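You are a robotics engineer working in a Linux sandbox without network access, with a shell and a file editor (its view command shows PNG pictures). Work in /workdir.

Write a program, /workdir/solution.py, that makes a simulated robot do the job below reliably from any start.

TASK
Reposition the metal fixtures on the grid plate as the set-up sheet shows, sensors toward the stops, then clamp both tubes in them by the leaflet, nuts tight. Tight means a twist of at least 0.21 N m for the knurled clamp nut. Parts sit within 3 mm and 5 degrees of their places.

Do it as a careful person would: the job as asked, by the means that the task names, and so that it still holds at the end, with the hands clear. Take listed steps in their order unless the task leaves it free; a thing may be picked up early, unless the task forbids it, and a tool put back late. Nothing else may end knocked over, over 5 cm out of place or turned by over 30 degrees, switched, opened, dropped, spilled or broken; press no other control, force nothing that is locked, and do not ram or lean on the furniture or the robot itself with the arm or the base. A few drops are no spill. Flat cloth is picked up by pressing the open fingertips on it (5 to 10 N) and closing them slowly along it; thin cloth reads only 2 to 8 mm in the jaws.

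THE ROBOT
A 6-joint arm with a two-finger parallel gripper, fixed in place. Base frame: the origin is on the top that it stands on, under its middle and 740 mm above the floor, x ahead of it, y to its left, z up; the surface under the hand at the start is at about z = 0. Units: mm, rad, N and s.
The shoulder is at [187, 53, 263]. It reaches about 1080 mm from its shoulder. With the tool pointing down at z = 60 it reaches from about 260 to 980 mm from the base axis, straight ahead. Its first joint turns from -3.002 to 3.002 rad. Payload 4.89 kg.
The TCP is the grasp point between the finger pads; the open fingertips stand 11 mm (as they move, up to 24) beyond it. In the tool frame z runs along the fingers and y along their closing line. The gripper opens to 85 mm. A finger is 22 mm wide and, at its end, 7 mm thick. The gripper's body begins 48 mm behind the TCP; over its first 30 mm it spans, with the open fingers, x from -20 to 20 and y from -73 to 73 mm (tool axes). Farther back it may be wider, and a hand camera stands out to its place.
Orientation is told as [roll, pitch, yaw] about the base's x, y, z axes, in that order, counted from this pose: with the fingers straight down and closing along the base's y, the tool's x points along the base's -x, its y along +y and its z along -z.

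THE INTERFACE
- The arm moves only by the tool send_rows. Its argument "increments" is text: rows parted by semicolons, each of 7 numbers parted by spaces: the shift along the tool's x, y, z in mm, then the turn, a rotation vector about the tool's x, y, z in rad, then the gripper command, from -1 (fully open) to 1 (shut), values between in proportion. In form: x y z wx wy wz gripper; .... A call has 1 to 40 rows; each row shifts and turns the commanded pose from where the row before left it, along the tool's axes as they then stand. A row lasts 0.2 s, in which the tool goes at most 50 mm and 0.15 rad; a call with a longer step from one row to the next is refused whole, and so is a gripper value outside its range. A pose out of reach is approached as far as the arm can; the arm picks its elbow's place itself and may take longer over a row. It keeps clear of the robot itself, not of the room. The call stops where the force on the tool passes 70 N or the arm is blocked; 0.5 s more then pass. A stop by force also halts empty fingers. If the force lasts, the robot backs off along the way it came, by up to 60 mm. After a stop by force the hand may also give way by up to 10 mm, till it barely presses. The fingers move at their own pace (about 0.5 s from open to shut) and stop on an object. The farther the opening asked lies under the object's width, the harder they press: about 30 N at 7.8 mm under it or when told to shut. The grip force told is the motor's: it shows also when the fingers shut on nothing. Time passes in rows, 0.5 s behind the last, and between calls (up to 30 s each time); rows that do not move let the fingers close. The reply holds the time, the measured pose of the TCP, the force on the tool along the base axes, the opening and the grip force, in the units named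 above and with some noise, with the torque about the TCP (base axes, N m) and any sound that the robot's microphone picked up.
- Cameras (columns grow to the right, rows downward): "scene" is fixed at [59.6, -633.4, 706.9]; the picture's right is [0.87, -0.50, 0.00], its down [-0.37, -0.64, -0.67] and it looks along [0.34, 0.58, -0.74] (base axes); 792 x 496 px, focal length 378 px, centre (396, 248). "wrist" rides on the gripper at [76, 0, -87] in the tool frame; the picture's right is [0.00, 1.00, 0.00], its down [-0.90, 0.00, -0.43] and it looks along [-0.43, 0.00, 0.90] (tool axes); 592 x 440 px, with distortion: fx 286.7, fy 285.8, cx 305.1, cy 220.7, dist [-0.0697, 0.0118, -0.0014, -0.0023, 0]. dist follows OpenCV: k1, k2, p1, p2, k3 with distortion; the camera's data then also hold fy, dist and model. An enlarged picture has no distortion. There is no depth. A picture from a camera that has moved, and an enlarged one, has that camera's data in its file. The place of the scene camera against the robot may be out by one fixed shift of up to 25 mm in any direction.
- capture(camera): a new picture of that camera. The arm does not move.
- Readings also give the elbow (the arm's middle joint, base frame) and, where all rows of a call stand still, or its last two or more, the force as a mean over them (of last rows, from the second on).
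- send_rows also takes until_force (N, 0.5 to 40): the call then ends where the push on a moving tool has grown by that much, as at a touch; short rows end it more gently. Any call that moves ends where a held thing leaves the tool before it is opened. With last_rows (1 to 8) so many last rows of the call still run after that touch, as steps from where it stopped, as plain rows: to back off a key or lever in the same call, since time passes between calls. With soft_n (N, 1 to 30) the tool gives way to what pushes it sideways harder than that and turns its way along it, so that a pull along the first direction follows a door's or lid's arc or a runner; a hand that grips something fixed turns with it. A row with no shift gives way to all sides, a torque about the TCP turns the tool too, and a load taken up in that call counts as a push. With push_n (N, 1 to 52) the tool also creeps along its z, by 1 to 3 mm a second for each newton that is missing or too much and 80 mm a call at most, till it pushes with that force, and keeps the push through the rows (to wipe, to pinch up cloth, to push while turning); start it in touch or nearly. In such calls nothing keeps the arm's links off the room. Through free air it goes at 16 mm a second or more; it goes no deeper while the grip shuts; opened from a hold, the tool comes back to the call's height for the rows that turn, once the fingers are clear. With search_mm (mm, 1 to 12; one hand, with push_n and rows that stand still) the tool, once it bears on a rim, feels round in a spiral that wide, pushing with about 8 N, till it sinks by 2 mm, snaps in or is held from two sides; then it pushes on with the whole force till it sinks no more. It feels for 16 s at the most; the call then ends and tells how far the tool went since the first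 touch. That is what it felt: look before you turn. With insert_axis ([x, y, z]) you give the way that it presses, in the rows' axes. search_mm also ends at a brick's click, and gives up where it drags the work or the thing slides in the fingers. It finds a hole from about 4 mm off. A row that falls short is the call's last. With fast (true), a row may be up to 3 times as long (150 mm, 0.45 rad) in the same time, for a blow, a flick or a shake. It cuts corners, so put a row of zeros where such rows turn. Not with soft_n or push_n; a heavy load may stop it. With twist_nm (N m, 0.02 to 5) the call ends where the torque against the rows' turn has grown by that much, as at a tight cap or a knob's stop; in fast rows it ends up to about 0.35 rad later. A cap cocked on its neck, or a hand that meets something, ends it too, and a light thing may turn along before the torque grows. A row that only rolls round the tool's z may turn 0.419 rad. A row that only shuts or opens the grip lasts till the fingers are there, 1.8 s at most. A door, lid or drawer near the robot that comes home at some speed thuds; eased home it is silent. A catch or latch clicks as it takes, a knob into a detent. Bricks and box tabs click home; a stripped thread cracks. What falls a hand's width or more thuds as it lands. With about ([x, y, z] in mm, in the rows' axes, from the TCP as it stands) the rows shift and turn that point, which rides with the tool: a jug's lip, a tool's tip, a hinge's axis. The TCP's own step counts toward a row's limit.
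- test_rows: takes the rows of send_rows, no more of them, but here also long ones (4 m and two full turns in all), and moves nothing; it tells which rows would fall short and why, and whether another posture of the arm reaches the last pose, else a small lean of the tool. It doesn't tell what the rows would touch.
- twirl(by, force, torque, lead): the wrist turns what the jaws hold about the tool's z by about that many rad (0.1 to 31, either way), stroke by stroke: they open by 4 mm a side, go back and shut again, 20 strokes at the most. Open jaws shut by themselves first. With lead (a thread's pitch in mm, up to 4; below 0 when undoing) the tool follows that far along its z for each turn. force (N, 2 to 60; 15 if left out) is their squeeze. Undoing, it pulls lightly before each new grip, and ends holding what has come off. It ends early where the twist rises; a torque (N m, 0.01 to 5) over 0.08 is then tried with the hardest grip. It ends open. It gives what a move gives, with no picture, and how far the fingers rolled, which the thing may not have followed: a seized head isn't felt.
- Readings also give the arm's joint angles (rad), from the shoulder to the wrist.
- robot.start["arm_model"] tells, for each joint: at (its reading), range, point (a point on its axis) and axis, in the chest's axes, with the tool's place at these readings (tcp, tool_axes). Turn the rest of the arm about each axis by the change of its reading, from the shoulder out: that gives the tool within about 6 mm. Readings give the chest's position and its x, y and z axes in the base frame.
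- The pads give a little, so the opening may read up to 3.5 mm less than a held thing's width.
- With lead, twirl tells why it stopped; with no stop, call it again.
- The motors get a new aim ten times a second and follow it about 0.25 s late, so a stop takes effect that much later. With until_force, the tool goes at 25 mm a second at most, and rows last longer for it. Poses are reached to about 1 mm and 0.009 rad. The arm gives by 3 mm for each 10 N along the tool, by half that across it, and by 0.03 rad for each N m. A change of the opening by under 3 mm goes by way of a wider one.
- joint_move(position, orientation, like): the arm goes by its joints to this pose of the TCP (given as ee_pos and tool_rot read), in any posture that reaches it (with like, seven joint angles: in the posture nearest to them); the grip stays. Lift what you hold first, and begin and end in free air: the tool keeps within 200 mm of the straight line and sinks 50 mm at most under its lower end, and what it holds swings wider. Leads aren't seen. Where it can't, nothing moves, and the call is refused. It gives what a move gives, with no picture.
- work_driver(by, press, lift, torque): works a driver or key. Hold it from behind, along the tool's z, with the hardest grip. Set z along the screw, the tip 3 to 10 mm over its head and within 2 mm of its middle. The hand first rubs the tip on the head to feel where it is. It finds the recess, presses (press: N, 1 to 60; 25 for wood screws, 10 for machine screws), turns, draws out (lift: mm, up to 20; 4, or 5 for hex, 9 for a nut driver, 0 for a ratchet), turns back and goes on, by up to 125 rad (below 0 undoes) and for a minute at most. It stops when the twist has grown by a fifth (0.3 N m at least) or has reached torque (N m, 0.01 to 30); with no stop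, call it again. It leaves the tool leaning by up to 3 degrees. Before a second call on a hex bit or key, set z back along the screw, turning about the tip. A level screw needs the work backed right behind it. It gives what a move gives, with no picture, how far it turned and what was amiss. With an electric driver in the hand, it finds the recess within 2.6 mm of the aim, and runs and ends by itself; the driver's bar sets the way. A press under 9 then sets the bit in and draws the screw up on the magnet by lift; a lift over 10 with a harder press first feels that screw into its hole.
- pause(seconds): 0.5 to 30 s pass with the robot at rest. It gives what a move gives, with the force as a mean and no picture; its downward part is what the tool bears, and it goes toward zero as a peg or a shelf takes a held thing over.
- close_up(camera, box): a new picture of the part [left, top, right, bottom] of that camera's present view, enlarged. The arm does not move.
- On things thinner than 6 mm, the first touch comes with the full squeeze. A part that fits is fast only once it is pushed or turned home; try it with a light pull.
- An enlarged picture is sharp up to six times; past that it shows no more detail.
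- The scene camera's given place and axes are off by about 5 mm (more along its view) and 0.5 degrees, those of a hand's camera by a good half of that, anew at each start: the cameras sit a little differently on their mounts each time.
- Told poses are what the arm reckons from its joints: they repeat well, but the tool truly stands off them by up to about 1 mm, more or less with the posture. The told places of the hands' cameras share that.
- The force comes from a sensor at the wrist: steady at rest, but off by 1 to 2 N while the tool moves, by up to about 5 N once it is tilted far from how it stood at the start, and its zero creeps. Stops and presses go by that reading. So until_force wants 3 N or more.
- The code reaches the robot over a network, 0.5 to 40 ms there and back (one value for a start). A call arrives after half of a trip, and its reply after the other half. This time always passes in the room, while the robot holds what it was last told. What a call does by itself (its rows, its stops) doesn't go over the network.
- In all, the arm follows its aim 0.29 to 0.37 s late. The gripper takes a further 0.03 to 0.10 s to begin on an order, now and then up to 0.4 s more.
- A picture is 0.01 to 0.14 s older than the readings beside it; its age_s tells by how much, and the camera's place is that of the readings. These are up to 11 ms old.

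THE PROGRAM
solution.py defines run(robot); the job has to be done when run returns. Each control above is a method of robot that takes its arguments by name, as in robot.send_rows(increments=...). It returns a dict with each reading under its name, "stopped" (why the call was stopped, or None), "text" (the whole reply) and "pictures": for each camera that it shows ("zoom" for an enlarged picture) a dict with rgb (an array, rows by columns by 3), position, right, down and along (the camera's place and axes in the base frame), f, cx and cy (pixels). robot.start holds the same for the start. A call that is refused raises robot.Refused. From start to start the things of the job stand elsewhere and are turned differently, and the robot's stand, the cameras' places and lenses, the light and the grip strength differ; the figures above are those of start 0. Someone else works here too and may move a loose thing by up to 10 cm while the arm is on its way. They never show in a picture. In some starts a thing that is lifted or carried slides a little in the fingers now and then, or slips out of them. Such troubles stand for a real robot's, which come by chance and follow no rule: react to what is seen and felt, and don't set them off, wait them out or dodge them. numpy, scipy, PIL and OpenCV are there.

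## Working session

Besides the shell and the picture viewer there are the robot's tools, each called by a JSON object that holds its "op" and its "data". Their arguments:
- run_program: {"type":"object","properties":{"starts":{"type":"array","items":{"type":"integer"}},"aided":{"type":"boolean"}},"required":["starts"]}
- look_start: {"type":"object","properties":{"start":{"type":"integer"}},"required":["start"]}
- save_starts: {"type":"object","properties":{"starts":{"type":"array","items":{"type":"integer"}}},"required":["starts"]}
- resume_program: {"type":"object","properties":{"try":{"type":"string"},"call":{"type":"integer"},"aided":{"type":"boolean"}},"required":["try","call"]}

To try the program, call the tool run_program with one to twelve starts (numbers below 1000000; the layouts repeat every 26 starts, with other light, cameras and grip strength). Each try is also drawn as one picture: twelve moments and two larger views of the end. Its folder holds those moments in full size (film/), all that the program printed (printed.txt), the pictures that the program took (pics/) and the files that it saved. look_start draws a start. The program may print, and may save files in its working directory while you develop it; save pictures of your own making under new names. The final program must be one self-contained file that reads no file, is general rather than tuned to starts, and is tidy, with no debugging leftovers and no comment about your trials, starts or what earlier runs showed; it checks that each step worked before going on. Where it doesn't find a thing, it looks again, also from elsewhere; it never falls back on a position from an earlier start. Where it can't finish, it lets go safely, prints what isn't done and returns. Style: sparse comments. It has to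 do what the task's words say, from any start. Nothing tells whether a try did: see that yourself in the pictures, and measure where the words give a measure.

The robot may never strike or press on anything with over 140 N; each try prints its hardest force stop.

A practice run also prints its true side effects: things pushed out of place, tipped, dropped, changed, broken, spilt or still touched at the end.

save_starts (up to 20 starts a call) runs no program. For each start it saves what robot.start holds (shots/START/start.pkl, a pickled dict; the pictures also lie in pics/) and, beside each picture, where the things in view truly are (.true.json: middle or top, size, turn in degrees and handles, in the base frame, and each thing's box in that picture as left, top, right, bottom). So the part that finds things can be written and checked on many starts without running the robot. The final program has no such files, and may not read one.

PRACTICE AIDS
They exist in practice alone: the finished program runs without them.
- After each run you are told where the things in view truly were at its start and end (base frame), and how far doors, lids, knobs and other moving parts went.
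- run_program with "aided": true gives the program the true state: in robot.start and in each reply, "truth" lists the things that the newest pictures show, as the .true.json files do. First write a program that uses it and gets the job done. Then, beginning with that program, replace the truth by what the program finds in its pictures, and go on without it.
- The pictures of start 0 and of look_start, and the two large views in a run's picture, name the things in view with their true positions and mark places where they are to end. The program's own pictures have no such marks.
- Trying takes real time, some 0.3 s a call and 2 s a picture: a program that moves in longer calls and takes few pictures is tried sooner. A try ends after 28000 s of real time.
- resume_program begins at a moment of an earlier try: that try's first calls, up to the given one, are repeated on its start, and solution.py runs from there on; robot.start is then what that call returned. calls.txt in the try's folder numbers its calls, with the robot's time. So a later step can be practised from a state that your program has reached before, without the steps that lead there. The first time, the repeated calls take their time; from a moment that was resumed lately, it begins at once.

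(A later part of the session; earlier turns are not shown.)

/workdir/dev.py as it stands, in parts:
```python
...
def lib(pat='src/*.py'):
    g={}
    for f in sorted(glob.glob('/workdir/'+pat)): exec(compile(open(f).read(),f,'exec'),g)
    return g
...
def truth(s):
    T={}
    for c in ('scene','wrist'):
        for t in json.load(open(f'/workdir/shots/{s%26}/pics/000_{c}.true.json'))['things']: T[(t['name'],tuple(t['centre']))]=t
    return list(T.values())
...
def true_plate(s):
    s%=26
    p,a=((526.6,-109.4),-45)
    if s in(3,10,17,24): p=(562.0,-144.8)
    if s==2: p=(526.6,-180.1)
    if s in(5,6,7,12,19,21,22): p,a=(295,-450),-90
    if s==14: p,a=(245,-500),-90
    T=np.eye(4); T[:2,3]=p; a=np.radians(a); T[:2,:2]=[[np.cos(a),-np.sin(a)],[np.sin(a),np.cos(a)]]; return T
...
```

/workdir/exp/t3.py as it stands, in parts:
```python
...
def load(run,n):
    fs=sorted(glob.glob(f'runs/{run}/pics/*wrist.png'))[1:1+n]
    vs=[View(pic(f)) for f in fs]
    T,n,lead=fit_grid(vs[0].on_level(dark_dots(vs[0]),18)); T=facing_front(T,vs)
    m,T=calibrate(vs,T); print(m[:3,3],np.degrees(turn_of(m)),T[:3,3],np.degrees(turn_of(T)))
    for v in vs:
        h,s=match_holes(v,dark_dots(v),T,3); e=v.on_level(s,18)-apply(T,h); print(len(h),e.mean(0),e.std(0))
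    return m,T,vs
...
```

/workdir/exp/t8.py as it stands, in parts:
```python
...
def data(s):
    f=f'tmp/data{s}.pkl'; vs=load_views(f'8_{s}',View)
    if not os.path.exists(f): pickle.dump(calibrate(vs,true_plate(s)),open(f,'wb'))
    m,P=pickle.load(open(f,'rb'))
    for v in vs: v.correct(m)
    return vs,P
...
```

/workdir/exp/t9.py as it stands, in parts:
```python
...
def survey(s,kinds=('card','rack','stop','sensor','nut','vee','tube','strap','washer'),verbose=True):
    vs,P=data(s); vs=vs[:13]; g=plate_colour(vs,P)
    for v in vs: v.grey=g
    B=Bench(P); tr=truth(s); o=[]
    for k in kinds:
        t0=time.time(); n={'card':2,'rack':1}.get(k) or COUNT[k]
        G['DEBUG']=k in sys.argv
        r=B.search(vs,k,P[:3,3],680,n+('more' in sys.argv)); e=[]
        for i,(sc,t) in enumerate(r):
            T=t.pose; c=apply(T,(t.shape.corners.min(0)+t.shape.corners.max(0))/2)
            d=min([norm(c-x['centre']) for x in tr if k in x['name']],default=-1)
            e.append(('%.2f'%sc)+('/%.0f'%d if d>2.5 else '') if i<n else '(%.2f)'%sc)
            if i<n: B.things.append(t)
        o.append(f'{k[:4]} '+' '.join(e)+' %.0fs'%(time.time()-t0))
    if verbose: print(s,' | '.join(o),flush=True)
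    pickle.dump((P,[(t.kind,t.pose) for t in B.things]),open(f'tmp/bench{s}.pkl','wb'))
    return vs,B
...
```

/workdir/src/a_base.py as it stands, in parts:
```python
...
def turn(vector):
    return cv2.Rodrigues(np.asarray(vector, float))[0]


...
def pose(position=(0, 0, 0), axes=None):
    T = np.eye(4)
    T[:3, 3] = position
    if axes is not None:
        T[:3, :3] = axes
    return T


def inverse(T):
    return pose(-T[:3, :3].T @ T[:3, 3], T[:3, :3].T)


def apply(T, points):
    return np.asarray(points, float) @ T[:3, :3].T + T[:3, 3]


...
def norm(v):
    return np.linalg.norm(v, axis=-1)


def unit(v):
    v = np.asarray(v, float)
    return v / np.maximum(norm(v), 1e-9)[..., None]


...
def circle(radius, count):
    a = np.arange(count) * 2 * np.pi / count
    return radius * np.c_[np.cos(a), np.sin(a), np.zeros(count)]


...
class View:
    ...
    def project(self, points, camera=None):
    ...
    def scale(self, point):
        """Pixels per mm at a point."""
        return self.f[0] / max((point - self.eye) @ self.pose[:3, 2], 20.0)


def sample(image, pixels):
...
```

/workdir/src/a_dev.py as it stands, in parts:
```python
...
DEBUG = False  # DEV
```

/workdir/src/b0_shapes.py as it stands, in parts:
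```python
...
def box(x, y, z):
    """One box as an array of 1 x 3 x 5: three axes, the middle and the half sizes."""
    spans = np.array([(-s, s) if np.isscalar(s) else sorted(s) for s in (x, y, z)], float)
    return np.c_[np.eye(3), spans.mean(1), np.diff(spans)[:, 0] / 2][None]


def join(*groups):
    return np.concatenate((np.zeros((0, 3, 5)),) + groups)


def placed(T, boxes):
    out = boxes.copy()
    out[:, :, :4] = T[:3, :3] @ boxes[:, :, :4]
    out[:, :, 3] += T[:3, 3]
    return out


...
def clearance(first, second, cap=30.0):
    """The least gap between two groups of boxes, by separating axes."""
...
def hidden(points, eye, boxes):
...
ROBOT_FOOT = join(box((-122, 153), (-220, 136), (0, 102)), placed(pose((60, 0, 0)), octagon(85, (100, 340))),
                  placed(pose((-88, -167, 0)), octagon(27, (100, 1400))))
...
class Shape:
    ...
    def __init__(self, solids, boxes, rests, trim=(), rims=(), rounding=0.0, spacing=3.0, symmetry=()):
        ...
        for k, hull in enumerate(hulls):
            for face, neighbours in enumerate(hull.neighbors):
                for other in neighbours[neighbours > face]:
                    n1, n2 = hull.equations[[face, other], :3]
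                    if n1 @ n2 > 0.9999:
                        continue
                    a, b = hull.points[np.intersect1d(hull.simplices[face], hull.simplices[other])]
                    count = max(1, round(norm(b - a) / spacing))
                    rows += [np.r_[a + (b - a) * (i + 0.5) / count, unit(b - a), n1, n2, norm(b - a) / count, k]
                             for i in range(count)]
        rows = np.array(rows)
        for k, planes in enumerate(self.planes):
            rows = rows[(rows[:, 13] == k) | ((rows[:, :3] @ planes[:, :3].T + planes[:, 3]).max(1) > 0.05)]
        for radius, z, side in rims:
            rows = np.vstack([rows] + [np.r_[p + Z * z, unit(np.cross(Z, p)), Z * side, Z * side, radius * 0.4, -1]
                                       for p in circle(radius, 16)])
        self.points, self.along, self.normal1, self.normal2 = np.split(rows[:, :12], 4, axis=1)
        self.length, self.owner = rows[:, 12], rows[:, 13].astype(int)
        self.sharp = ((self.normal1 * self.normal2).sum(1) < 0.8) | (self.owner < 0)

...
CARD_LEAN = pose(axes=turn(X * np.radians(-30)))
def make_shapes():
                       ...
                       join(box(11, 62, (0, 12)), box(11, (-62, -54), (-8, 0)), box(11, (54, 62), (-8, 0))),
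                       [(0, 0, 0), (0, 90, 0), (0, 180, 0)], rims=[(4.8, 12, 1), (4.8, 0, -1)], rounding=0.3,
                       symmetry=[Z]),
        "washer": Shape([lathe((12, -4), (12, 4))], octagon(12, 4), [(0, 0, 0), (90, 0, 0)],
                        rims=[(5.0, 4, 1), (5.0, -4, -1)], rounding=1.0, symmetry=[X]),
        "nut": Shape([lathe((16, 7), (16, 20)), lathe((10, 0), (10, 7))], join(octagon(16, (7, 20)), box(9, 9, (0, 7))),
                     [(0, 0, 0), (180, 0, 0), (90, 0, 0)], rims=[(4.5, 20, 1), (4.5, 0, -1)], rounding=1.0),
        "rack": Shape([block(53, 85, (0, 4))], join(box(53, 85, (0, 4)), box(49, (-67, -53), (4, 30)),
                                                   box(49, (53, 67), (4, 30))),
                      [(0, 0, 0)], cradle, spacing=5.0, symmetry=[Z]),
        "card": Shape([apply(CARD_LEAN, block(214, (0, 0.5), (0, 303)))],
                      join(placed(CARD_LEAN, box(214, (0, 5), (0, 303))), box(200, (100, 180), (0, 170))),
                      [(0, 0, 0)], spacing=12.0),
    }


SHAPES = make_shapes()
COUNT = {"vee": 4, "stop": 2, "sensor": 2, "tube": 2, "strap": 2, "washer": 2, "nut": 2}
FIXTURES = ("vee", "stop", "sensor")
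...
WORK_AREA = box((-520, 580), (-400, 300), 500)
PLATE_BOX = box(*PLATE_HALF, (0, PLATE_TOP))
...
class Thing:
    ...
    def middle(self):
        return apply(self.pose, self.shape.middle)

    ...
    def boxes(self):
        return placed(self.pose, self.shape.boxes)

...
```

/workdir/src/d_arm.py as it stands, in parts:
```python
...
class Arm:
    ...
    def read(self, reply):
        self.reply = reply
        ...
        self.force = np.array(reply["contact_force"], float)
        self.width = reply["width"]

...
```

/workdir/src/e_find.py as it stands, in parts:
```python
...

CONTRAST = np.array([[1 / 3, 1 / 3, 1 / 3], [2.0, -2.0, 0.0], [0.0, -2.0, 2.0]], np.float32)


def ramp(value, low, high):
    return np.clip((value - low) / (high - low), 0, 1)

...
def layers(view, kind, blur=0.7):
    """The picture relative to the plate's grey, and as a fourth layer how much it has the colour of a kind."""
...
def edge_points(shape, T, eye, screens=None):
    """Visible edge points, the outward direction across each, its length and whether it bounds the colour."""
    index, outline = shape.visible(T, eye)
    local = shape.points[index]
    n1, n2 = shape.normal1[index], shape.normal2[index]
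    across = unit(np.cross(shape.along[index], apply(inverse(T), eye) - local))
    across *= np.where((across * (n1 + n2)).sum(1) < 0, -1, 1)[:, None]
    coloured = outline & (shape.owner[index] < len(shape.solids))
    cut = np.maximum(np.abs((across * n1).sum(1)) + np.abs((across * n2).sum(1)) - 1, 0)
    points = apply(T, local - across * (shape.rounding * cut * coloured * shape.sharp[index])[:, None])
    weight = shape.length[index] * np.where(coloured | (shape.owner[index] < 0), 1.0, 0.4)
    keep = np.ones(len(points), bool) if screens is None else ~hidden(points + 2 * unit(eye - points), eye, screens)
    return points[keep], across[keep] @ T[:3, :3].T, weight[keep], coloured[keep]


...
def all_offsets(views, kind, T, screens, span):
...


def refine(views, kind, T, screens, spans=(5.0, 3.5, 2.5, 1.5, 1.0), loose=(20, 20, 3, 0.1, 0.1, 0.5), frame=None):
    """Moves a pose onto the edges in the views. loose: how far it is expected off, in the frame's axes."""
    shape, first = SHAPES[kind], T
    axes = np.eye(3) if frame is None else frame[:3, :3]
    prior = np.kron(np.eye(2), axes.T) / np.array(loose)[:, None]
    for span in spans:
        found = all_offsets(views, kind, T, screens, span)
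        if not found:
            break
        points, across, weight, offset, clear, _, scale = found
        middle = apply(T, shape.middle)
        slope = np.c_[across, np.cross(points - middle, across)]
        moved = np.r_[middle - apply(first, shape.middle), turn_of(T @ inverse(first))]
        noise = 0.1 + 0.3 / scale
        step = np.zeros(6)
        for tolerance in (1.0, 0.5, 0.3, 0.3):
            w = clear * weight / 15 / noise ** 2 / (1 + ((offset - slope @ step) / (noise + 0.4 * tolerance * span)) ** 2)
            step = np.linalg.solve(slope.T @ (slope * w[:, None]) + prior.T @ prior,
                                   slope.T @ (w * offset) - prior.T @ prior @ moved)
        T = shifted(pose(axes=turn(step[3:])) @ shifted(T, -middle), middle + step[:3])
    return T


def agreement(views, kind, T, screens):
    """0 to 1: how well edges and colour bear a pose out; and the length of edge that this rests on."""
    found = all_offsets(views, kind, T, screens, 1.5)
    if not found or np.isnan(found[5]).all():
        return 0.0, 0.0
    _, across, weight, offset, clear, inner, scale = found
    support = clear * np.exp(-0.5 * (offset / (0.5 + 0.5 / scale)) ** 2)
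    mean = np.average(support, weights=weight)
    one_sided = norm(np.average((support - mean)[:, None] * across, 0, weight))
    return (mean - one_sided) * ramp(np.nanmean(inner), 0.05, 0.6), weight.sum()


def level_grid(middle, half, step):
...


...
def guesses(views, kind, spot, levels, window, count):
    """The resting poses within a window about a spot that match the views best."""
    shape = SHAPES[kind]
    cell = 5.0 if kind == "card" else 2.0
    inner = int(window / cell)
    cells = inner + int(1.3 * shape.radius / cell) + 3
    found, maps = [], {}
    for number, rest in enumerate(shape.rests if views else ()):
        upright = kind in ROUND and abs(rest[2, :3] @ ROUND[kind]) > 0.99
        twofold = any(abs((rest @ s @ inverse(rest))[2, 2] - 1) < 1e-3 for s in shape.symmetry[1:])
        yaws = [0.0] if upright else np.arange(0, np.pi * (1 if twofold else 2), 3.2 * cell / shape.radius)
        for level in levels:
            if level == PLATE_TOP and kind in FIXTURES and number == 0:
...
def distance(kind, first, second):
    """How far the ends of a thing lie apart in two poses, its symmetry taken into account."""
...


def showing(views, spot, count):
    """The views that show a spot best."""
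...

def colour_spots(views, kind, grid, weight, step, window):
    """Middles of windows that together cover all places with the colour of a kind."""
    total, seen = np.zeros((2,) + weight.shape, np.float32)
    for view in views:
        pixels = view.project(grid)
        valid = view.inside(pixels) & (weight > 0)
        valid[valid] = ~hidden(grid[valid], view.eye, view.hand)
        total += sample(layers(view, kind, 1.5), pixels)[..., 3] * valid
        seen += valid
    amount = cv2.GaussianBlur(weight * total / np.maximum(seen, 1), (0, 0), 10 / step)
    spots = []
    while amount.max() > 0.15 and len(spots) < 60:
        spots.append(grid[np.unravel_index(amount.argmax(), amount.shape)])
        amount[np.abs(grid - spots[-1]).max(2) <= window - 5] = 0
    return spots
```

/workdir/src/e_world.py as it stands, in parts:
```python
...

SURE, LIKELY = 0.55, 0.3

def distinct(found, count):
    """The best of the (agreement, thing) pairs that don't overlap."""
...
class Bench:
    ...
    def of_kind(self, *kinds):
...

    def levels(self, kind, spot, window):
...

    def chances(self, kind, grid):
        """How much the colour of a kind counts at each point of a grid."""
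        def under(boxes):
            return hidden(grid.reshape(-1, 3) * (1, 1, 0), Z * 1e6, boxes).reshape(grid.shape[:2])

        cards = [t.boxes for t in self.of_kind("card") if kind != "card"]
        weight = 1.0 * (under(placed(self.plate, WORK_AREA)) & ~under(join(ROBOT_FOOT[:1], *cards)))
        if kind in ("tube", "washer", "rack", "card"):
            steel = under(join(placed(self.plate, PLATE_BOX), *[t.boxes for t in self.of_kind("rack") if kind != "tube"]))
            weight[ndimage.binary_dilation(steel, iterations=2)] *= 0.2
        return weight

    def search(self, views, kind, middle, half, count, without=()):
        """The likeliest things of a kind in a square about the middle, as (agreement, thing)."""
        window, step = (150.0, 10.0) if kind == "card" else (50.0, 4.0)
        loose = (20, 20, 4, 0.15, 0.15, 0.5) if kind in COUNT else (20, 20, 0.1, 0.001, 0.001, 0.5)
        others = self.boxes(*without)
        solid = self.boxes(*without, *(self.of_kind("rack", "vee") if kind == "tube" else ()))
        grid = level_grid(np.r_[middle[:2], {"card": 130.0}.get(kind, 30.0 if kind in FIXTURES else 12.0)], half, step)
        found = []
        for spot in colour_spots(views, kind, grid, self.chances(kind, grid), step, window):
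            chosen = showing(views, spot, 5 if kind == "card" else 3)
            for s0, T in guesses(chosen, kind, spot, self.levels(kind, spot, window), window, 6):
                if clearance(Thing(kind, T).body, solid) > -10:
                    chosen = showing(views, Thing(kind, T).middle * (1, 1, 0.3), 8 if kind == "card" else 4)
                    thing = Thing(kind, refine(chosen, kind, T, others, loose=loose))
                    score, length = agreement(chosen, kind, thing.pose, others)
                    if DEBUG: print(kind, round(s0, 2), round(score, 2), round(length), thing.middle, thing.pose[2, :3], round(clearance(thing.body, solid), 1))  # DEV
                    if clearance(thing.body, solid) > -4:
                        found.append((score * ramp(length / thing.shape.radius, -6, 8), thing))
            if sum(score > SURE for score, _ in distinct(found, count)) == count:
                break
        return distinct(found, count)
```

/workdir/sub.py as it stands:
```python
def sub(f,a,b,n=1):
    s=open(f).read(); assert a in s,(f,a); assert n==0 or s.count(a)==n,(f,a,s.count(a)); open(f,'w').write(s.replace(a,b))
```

View /workdir/tmp/a.png

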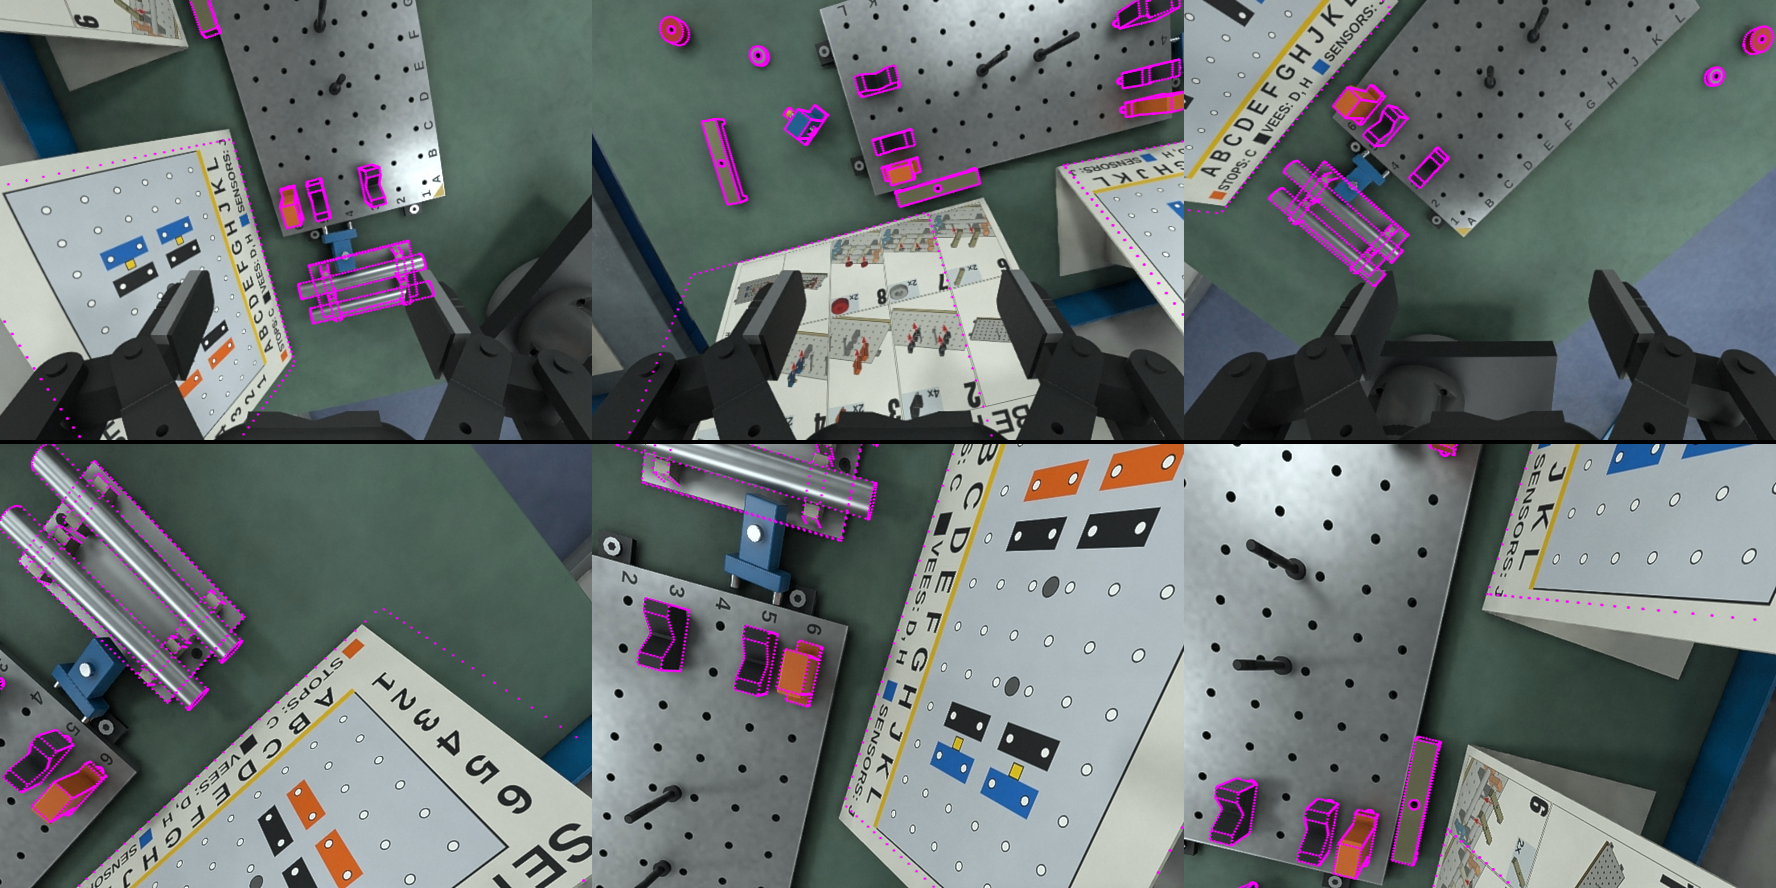

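```bash
cd /workdir && cat > /tmp/e.py <<'E'
from sub import sub
sub('src/b0_shapes.py','''                    rows += [np.r_[a + (b - a) * (i + 0.5) / count, unit(b - a), n1, n2, norm(b - a) / count, k]
''','''                    weight = min(norm(b - a), 30 + 0.2 * norm(b - a)) / count
                    rows += [np.r_[a + (b - a) * (i + 0.5) / count, unit(b - a), n1, n2, weight, k]
''')
sub('src/b0_shapes.py','self.length, self.owner','self.weight, self.owner')
sub('src/e_find.py','shape.length[index]','shape.weight[index]')
sub('src/e_find.py','each, its length and','each, its weight and')
sub('src/e_find.py','''bear a pose out; and the length of edge that this rests on."""''','''bear a pose out."""''')
sub('src/e_find.py','return 0.0, 0.0','return 0.0')
sub('src/e_find.py','''    return (mean - one_sided) * ramp(np.nanmean(inner), 0.05, 0.6), weight.sum()
''','''    share = weight.sum() / edge_points(SHAPES[kind], T, views[0].eye)[2].sum() / min(len(views), 2)
    return (mean - one_sided) * ramp(np.nanmean(inner), 0.05, 0.6) * ramp(share, 0, 0.5)
''')
s=open('src/e_find.py').read()
a=s.index('def colour_spots')
s=s[:a]+'''def colour_map(views, kind, grid):
    total, seen = np.zeros((2,) + grid.shape[:2], np.float32)
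    for view in views:
        pixels = view.project(grid)
        valid = view.inside(pixels)
        valid[valid] = ~hidden(grid[valid], view.eye, view.hand)
        if valid.any():
            total[valid] += sample(layers(view, kind, 1.5), pixels[valid])[:, 3]
            seen += valid
    return total / np.maximum(seen, 1), seen > 0


def colour_spots(views, kind, grid, weight, window):
    """Middles of windows that together cover all places with the colour of a kind."""
    amount = cv2.GaussianBlur(weight * colour_map(views, kind, grid)[0], (0, 0), 2.5)
    while amount.max() > 0.15:
        spot = grid[np.unravel_index(amount.argmax(), amount.shape)]
        amount[np.abs(grid - spot).max(2) <= window - 5] = 0
        yield spot


def find_cards(views, plate):
    """The set-up sheet and the leaflet, which lean back behind the plate."""
    step, half = 4.0, 720.0
    x, y, yaw = np.meshgrid(np.arange(-420, 421, 6.0), np.arange(125, 300, 5.0), np.radians(np.arange(-21, 22, 1.5)))
    score = np.zeros(x.shape)
    for height in (0.0, 30.0, 70.0, 120.0):
        white, seen = colour_map(views, "card", apply(plate, level_grid(Z * height * CARD_LEAN[2, 2], half, step)))
        white = cv2.GaussianBlur(cv2.morphologyEx(white, cv2.MORPH_CLOSE, np.ones((3, 3))), (0, 0), 1.0)
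        white[~seen] = np.nan
        back = height * CARD_LEAN[1, 2]
        pairs = [((u, 6), (u, -6)) for u in np.linspace(-200, 200, 8)] if not height else [
            ((208 * s, back), (220 * s, back)) for s in (-1, 1)]
        for pair in pairs:
            inside, outside = (sample(white, (np.stack([x + u * np.cos(yaw) - v * np.sin(yaw),
                                                        y + u * np.sin(yaw) + v * np.cos(yaw)], -1) + half) / step)
                               for u, v in pair)
            score += np.nan_to_num(inside - outside, nan=0.3) / 14
    cards = []
    while score.max() > 0.35 and len(cards) < 2:
        i = np.unravel_index(score.argmax(), score.shape)
        T = plate @ pose((x[i], y[i], 0), turn(Z * yaw[i]))
        if DEBUG: print("card", score[i], x[i], y[i], yaw[i])  # DEV
        cards.append(Thing("card", refine(views, "card", T, join(), (5.0, 3.5, 2.5), UPRIGHT)))
        score[np.abs(x - x[i]) < 400] = 0
    return cards


'''
s=s.replace('''    cell = 5.0 if kind == "card" else 2.0
''','''    cell = 2.0
''').replace('''np.float32)


def ramp''','''np.float32)
UPRIGHT = (20, 20, 0.1, 0.001, 0.001, 0.5)


def ramp''')
open('src/e_find.py','w').write(s)
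s=open('src/e_world.py').read()
a=s.index('    def chances')
s=s[:a]+'''    def chances(self, kind, grid):
        """How much the colour of a kind counts at each point of a grid."""
        def under(*boxes):
            return hidden(grid.reshape(-1, 3) * (1, 1, 0), Z * 1e6, join(*boxes)).reshape(grid.shape[:2])

        weight = 1.0 * under(placed(self.plate, WORK_AREA))
        weight[under(ROBOT_FOOT[:1], *[t.boxes for t in self.of_kind("card")])] = 0
        if kind in ("tube", "washer", "rack"):
            steel = under(placed(self.plate, PLATE_BOX), *[t.boxes for t in self.of_kind("rack") if kind != "tube"])
            weight[ndimage.binary_dilation(steel | (weight == 0), iterations=2)] *= 0.2
        return weight

    def search(self, views, kind, middle, half, count, without=()):
        """The likeliest things of a kind in a square about the middle, as (agreement, thing)."""
        window = 50.0
        loose = (20, 20, 4, 0.15, 0.15, 0.5) if kind in COUNT else UPRIGHT
        others = self.boxes(*without)
        solid = self.boxes(*without, *(self.of_kind("rack", "vee") if kind == "tube" else ()))
        grid = level_grid(np.r_[middle[:2], 30.0 if kind in FIXTURES else 12.0], half, 4.0)
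        found, tried = [], []
        for spot in colour_spots(views, kind, grid, self.chances(kind, grid), window):
            for s0, T in guesses(showing(views, spot, 3), kind, spot, self.levels(kind, spot, window), window, 6):
                if clearance(Thing(kind, T).body, solid) > -10 and all(distance(kind, T, t) > 4 for t in tried):
                    tried.append(T)
                    chosen = showing(views, Thing(kind, T).middle, 4)
                    thing = Thing(kind, refine(chosen, kind, T, others, loose=loose))
                    if clearance(thing.body, solid) > -7:
                        found.append((agreement(chosen, kind, thing.pose, others), thing))
                        if DEBUG and found[-1][0] > 0.3: print(kind, round(s0, 2), round(found[-1][0], 2), thing.middle, thing.pose[2, :3], round(clearance(thing.body, solid), 1))  # DEV
            if sum(score > SURE for score, _ in distinct(found, count)) == count:
                break
        return distinct(found, count)


'''
s=s.replace('0.55, 0.3','0.5, 0.3')
open('src/e_world.py','w').write(s)
sub('exp/t9.py',"r=B.search(vs,k,P[:3,3],680,n+('more' in sys.argv)); e=[]","r=[(agreement(vs,k,t.pose,join()),t) for t in find_cards(vs,P)] if k=='card' else B.search(vs,k,P[:3,3],680,n+('more' in sys.argv)); e=[]")
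E
./py /tmp/e.py; (OMP_NUM_THREADS=1 ./py exp/t9.py 1 2 3 4 5 10 > tmp/o1 2>&1 & OMP_NUM_THREADS=1 ./py exp/t9.py 12 19 20 22 25 17 > tmp/o2 2>&1; wait); cat tmp/o1 tmp/o2
```

```text
1 card 0.74 0.67 4s | rack 0.45 20s | stop 0.57 0.52 3s | sens 0.66 0.65 4s | nut 0.91 0.90 1s | vee 0.85 0.81 0.77 0.77 4s | tube 0.60 0.46 25s | stra 0.83 0.81 2s | wash 0.73 0.56/603 1s
2 card 0.75 0.80 2s | rack 0.58 1s | stop 0.62 0.55 3s | sens 0.73 0.70 3s | nut 0.88 0.86 1s | vee 0.84 0.82 0.77 0.74 4s | tube 0.51/26 0.40/4 29s | stra 0.84 0.82 3s | wash 0.78 0.76 2s
3 card 0.72 0.40 3s | rack 0.50 22s | stop 0.59 0.57 3s | sens 0.71 0.68 4s | nut 0.86 0.86 1s | vee 0.81 0.74 0.71 0.70 4s | tube 0.47/3 0.42/3 33s | stra 0.81 0.81 3s | wash 0.81 0.75 2s
4 card 0.72 0.69 3s | rack 0.43 22s | stop 0.75 0.65 4s | sens 0.67 0.64 6s | nut 0.88 0.87 1s | vee 0.83 0.80/3 0.71 0.64 5s | tube 0.65 0.46 30s | stra 0.86 0.76 3s | wash 0.84 0.52/644 2s
5 card 0.67 0.63 2s | rack 0.48 14s | stop 0.64 0.59/4 3s | sens 0.74 0.67 5s | nut 0.93 0.92 1s | vee 0.83/3 0.78/3 0.77 0.69 4s | tube 0.71 0.61 1s | stra 0.88 0.86/3 2s | wash 0.85 0.70 1s
10 card 0.71 0.66 2s | rack 0.62 1s | stop 0.59 0.58 3s | sens 0.66 0.66 4s | nut 0.88 0.86 2s | vee 0.80 0.78 0.73 0.72 4s | tube 0.67 0.63 5s | stra 0.85 0.83 2s | wash 0.80 0.70 2s
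12 card 0.75 0.76 3s | rack 0.53 2s | stop 0.65 0.51 4s | sens 0.66 0.62 6s | nut 0.91 0.89 1s | vee 0.90 0.89 0.80 0.75 5s | tube 0.78 0.59 4s | stra 0.87 0.77 3s | wash 0.79 0.79 2s
19 card 0.77 0.67 3s | rack 0.61 1s | stop 0.65 0.53 3s | sens 0.72 0.71 4s | nut 0.91 0.90 1s | vee 0.85 0.81 0.74 0.73 4s | tube 0.67 0.61 7s | stra 0.89 0.88 3s | wash 0.84 0.50/600 1s
20 card 0.71 0.76 2s | rack 0.54 1s | stop 0.62 0.57 3s | sens 0.71 0.66 6s | nut 0.90 0.89 1s | vee 0.84 0.82 0.77 0.75 4s | tube 0.64 0.59 4s | stra 0.84 0.82 2s | wash 0.77 0.53/714 1s
22 card 0.75 0.67 2s | rack 0.47 15s | stop 0.74 0.63 4s | sens 0.71 0.65 6s | nut 0.91 0.90 1s | vee 0.83 0.81 0.80 0.77 5s | tube 0.66 0.56 2s | stra 0.85 0.83 3s | wash 0.79 0.51/689 2s
25 card 0.62 0.72 3s | rack 0.46 18s | stop 0.66 0.59 3s | sens 0.72 0.66 4s | nut 0.89 0.88 1s | vee 0.76 0.76 0.75 0.74 4s | tube 0.71 0.53 2s | stra 0.74 0.73 2s | wash 0.83 0.52/515 1s
17 card 0.51 0.60 2s | rack 0.53 1s | stop 0.55 0.53 3s | sens 0.80 0.65 7s | nut 0.94 0.93 2s | vee 0.82 0.77 0.76 0.69 5s | tube 0.67 0.46 31s | stra 0.89 0.75 4s | wash 0.81 0.74 2s
```

```bash
cd /workdir && cat > exp/t10.py <<'E'
from exp.t9 import *
import sys
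ims=[]
for a in sys.argv[1:]:
    s,k,n=a.split(':'); s=int(s)
    vs,P=data(s); vs=vs[:13]
    P,L=pickle.load(open(f'tmp/bench{s}.pkl','rb')); th=[Thing(*l) for l in L if l[0]==k]
    t=th[int(n)]
    for v in showing(vs,t.middle,4):
        u=v.project(t.middle); r=max(t.shape.radius*1.25,50)*v.scale(t.middle); z=200/r
        im=cv2.warpAffine(v.rgb[:,:,::-1],np.array([[z,0,200-z*u[0]],[0,z,200-z*u[1]]]),(400,400),flags=cv2.INTER_CUBIC)
        for x in th:
            for p in (v.project(edge_points(x.shape,x.pose,v.eye)[0])-u)*z+200:
                if abs(p).max()<3000: cv2.circle(im,(int(p[0]*16),int(p[1]*16)),12,(255,0,255),-1,cv2.LINE_AA,4)
        ims.append(im)
    while len(ims)%4: ims.append(ims[-1]*0)
cv2.imwrite('tmp/a.png',grid(ims,4))
E
./py exp/t10.py 2:tube:0 3:tube:0 1:washer:1
```

```text
(no output)
```

View /workdir/tmp/a.png

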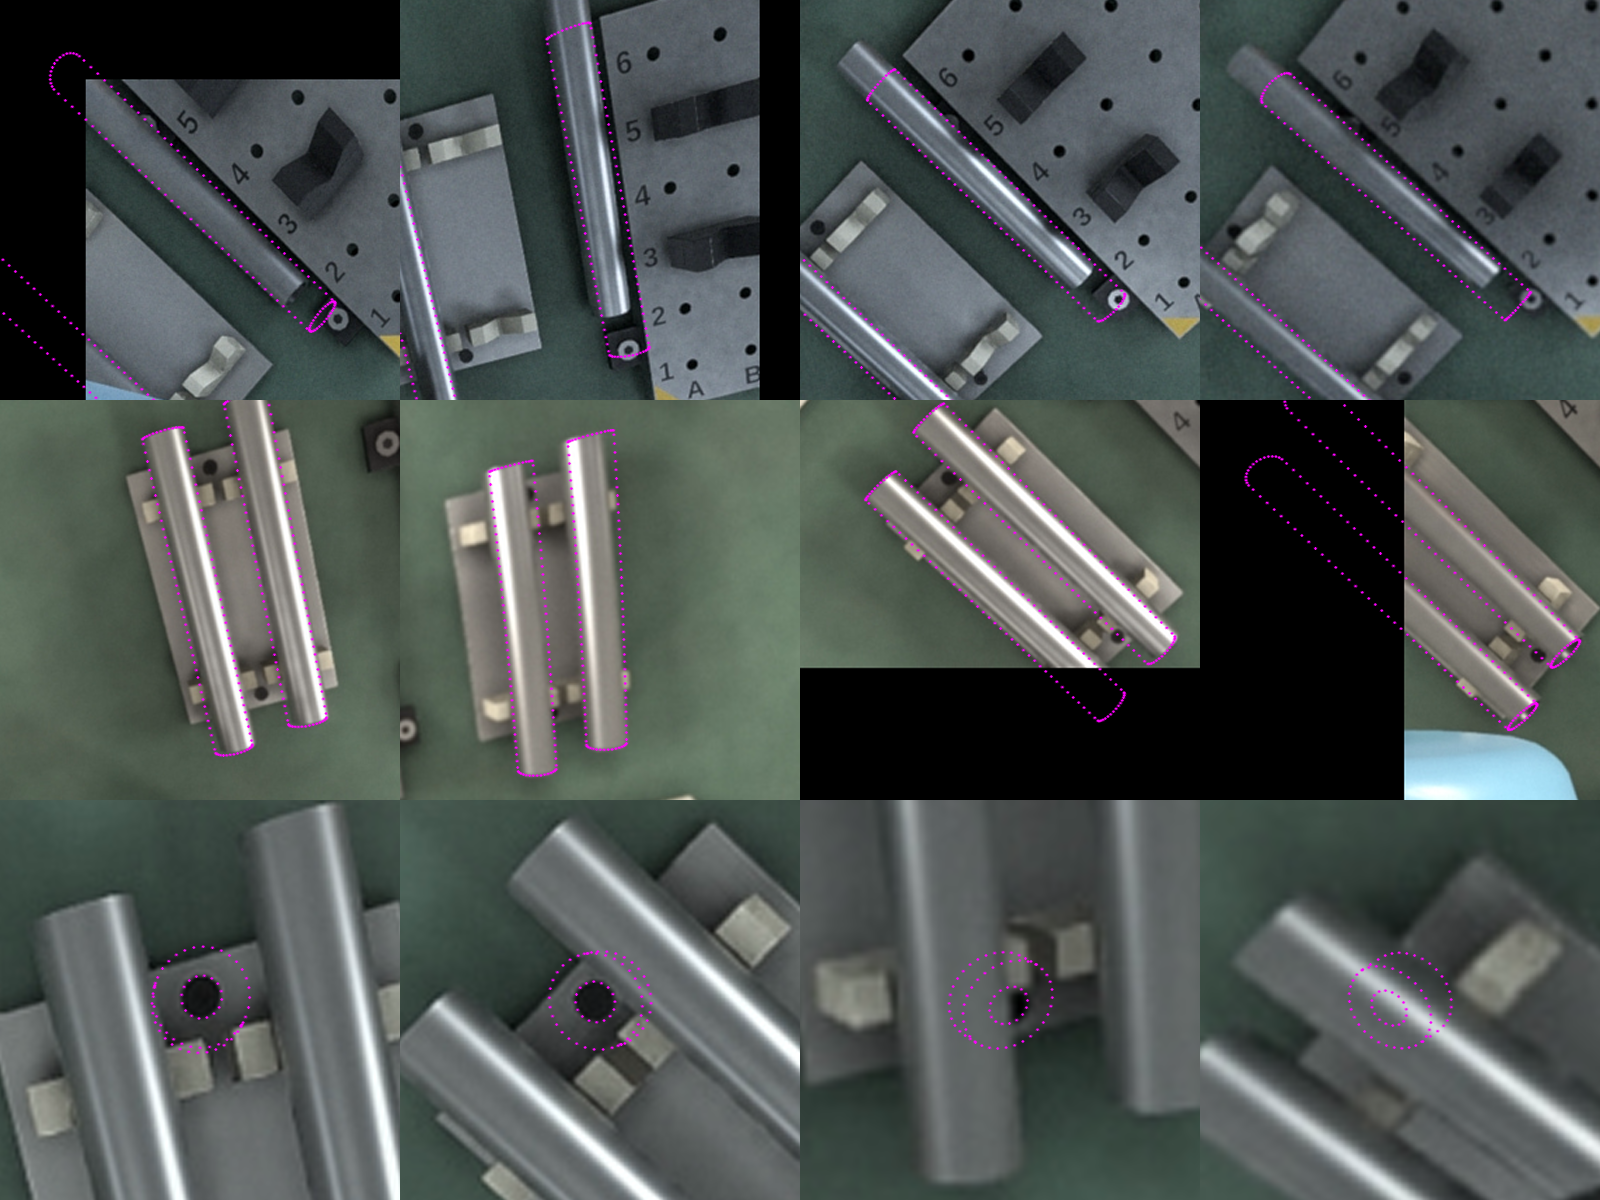

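```bash
cd /workdir && cat > /tmp/e.py <<'E'
from sub import sub
sub('src/e_find.py','''UPRIGHT = (''','''USUAL_AGREEMENT = {"vee": 0.75, "stop": 0.6, "sensor": 0.68, "tube": 0.52, "strap": 0.8, "washer": 0.78, "nut": 0.85,
                   "rack": 0.5}
USUAL_AGREEMENT["card"] = 0.7  # DEV
RESTING = (20, 20, 4, 0.15, 0.15, 0.5)
UPRIGHT = (''')
sub('src/e_find.py','loose=(20, 20, 3, 0.1, 0.1, 0.5)','loose=RESTING')
sub('src/e_find.py','"""0 to 1: how well edges and colour bear a pose out."""','"""How well edges and colour bear a pose out: about 1 for the right one."""')
sub('src/e_find.py',''' * ramp(share, 0, 0.5)
''',''' * ramp(share, 0, 0.5) / USUAL_AGREEMENT[kind]


def slide_to_ends(views, T, screens):
    """Shifts a tube along itself to where its ends are seen."""
    def ends(shift):
        moved = T @ pose(X * shift)
        found = all_offsets(views, "tube", moved, screens, 2.5)
        return (found[2] * found[4] * np.exp(-found[3] ** 2 / 8))[np.abs(found[1] @ T[:3, 0]) > 0.5].sum() if found else 0
    return refine(views, "tube", T @ pose(X * max(np.arange(-48, 49, 3.0), key=ends)), screens, (2.5, 1.5, 1.0))
''')
sub('src/e_world.py','0.5, 0.3','0.8, 0.5')
sub('src/e_world.py','(20, 20, 4, 0.15, 0.15, 0.5) if','RESTING if')
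sub('src/e_world.py','''                    if clearance(thing.body, solid) > -7:
''','''                    if clearance(thing.body, solid) > -7:
                        if kind == "tube" and agreement(chosen, kind, thing.pose, others) > 0.7:
                            thing.pose = slide_to_ends(chosen, thing.pose, others)
''')
sub('src/e_world.py','found[-1][0] > 0.3','found[-1][0] > 0.6')
E
./py /tmp/e.py; (OMP_NUM_THREADS=1 ./py exp/t9.py 1 2 3 4 5 10 > tmp/o1 2>&1 & OMP_NUM_THREADS=1 ./py exp/t9.py 12 19 20 22 25 17 > tmp/o2 2>&1; wait); cat tmp/o1 tmp/o2
cat > exp/t11.py <<'E'
from dev import *
globals().update(lib())
for s in range(26):
    P=inverse(true_plate(s)); o=[]
    for t in truth(s):
        c=apply(P,t['centre'])
        if abs(c[0])<225 and abs(c[1])<125: o.append('%s(%d,%d)'%(t['name'][0:3],round(c[0]/10)*10,round(c[1]/10)*10))
    print(s,' '.join(sorted(set(o))))
E
./py exp/t11.py | head -9
```

```text
1 card 1.05 0.96 2s | rack 0.91 1s | stop 0.95 0.86 4s | sens 0.97 0.96 6s | nut 1.07 1.06 1s | vee 1.13 1.08 1.03 1.02 5s | tube 1.15 0.89 3s | stra 1.03 1.02 3s | wash 1.00 0.93 2s
2 card 1.07 1.14 3s | rack 1.16 1s | stop 1.03 0.92 3s | sens 1.07 1.03 4s | nut 1.04 1.02 1s | vee 1.11 1.09 1.02 0.99 5s | tube 0.82/5 0.82/29 5s | stra 1.05 1.03 2s | wash 1.00 0.86/582 2s
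3 card 1.03 0.57 3s | rack 0.99 1s | stop 0.98 0.95 3s | sens 1.04 1.01 4s | nut 1.01 1.01 1s | vee 1.08 0.99 0.95 0.93 4s | tube 0.92/3 0.81/3 2s | stra 1.01 1.01 3s | wash 1.04 0.96 2s
4 card 1.03 0.98 2s | rack 0.85 1s | stop 1.26 1.09 3s | sens 0.99 0.95 5s | nut 1.04 1.03 1s | vee 1.10 1.06/3 0.95 0.85 5s | tube 1.25 0.87 3s | stra 1.08 0.96 2s | wash 1.08 1.05/136 2s
5 card 0.96 0.90 2s | rack 0.95 1s | stop 1.06 0.99/4 3s | sens 1.10 0.99 5s | nut 1.10 1.08 1s | vee 1.10/3 1.04/3 1.02 0.91 4s | tube 1.35 1.19 2s | stra 1.10 1.08/3 3s | wash 1.09 0.90 2s
10 card 1.02 0.94 3s | rack 1.25 1s | stop 0.99 0.97 3s | sens 0.97 0.97 4s | nut 1.04 1.02 1s | vee 1.07 1.04 0.98 0.96 4s | tube 1.29 1.19 6s | stra 1.06 1.04 3s | wash 1.03 0.90 2s
12 card 1.07 1.09 3s | rack 1.07 2s | stop 1.08 0.85 5s | sens 0.97 0.91 7s | nut 1.07 1.04 1s | vee 1.20 1.18 1.07 0.99 6s | tube 1.14 0.82/26 2s | stra 1.08 0.96 3s | wash 1.02 1.01 2s
19 card 1.10 0.95 3s | rack 1.22 2s | stop 1.08 0.89 3s | sens 1.06 1.04 5s | nut 1.07 1.06 1s | vee 1.14 1.07 0.98 0.97 4s | tube 1.28 1.20 6s | stra 1.12 1.10 2s | wash 1.07 1.04 1s
20 card 1.01 1.08 3s | rack 1.08 1s | stop 1.04 0.96 3s | sens 1.05 0.97 5s | nut 1.06 1.05 1s | vee 1.12 1.10 1.03 1.00 5s | tube 1.23 1.06 5s | stra 1.05 1.02 3s | wash 0.99 0.92 2s
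22 card 1.07 0.95 2s | rack 0.95 2s | stop 1.24 1.05 3s | sens 1.04 0.95 5s | nut 1.07 1.06 1s | vee 1.10 1.07 1.06 1.03 4s | tube 1.27 1.07 2s | stra 1.07 1.03 2s | wash 1.07 1.01 1s
25 card 0.89 1.03 2s | rack 0.92 1s | stop 1.10 0.99 4s | sens 1.06 0.97 5s | nut 1.05 1.03 1s | vee 1.01 1.01 0.99 0.99 5s | tube 1.38 1.03 3s | stra 0.92 0.91 2s | wash 1.07 1.06 2s
17 card 0.73 0.86 3s | rack 1.06 2s | stop 0.91 0.88 3s | sens 1.18 0.96 5s | nut 1.10 1.10 1s | vee 1.09 1.03 1.01 0.92 5s | tube 1.30 0.88/3 3s | stra 1.12 0.94 3s | wash 1.04 0.95 2s
0 end(180,100) vee(-180,-20) vee(-180,60) vee(180,-20) vee(180,60)
1 vee(-180,-20) vee(-180,60) vee(180,-20) vee(180,60)
2 end(180,100) vee(-180,-20) vee(-180,60) vee(180,-20) vee(180,60)
3 end(-180,100) end(180,100) vee(-180,-20) vee(180,-20) vee(180,60)
4 end(-180,100) end(180,100) vee(-180,-20) vee(-180,60) vee(180,-20) vee(180,60)
5 end(-180,100) vee(-180,-20) vee(180,-20) vee(180,60)
6 end(-180,100) end(180,100) vee(-180,-20) vee(-180,60) vee(180,-20) vee(180,60)
7 end(-180,100) end(180,100) vee(-180,-20) vee(180,-20) vee(180,60)
8 end(180,100) vee(-180,-20) vee(-180,60) vee(180,-20) vee(180,60)
```

```bash
cd /workdir && cat > /tmp/e.py <<'E'
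from sub import sub
sub('src/b0_shapes.py','box(49, (53, 67), (4, 30))),','box(49, (53, 67), (4, 30)), box(3, 80, (4, 14))),')
sub('src/e_find.py','''    mean = np.average(support, weights=weight)
''','''    mean = np.average(support, weights=weight)
    if kind == "tube":
        ends = weight * (np.abs(across @ T[:3, 0]) > 0.5)
        mean *= ramp((ends @ support + 5) / (ends.sum() + 10), -0.3, 0.5)
''')
E
./py /tmp/e.py; (OMP_NUM_THREADS=1 ./py exp/t9.py 1 2 3  > tmp/o1 2>&1 & OMP_NUM_THREADS=1 ./py exp/t9.py 12 4 17 > tmp/o2 2>&1; wait); cat tmp/o1 tmp/o2 | cut -d'|' -f2,7-
```

```text
 rack 0.91 1s | tube 1.15 0.89 2s | stra 1.03 1.02 3s | wash 1.00 0.93 2s
 rack 1.16 1s | tube 1.17/3 0.77/4 35s | stra 1.05 1.03 3s | wash 1.00 0.98 2s
 rack 0.99 2s | tube 0.92/3 0.81/3 2s | stra 1.01 1.01 3s | wash 1.04 0.96 2s
 rack 1.07 1s | tube 1.52 1.14 6s | stra 1.08 0.96 3s | wash 1.02 1.01 2s
 rack 0.85 1s | tube 1.25 0.87 2s | stra 1.08 0.96 3s | wash 1.08 1.05/136 2s
 rack 1.06 1s | tube 1.30 0.88/3 2s | stra 1.12 0.94 4s | wash 1.04 0.95 2s
```

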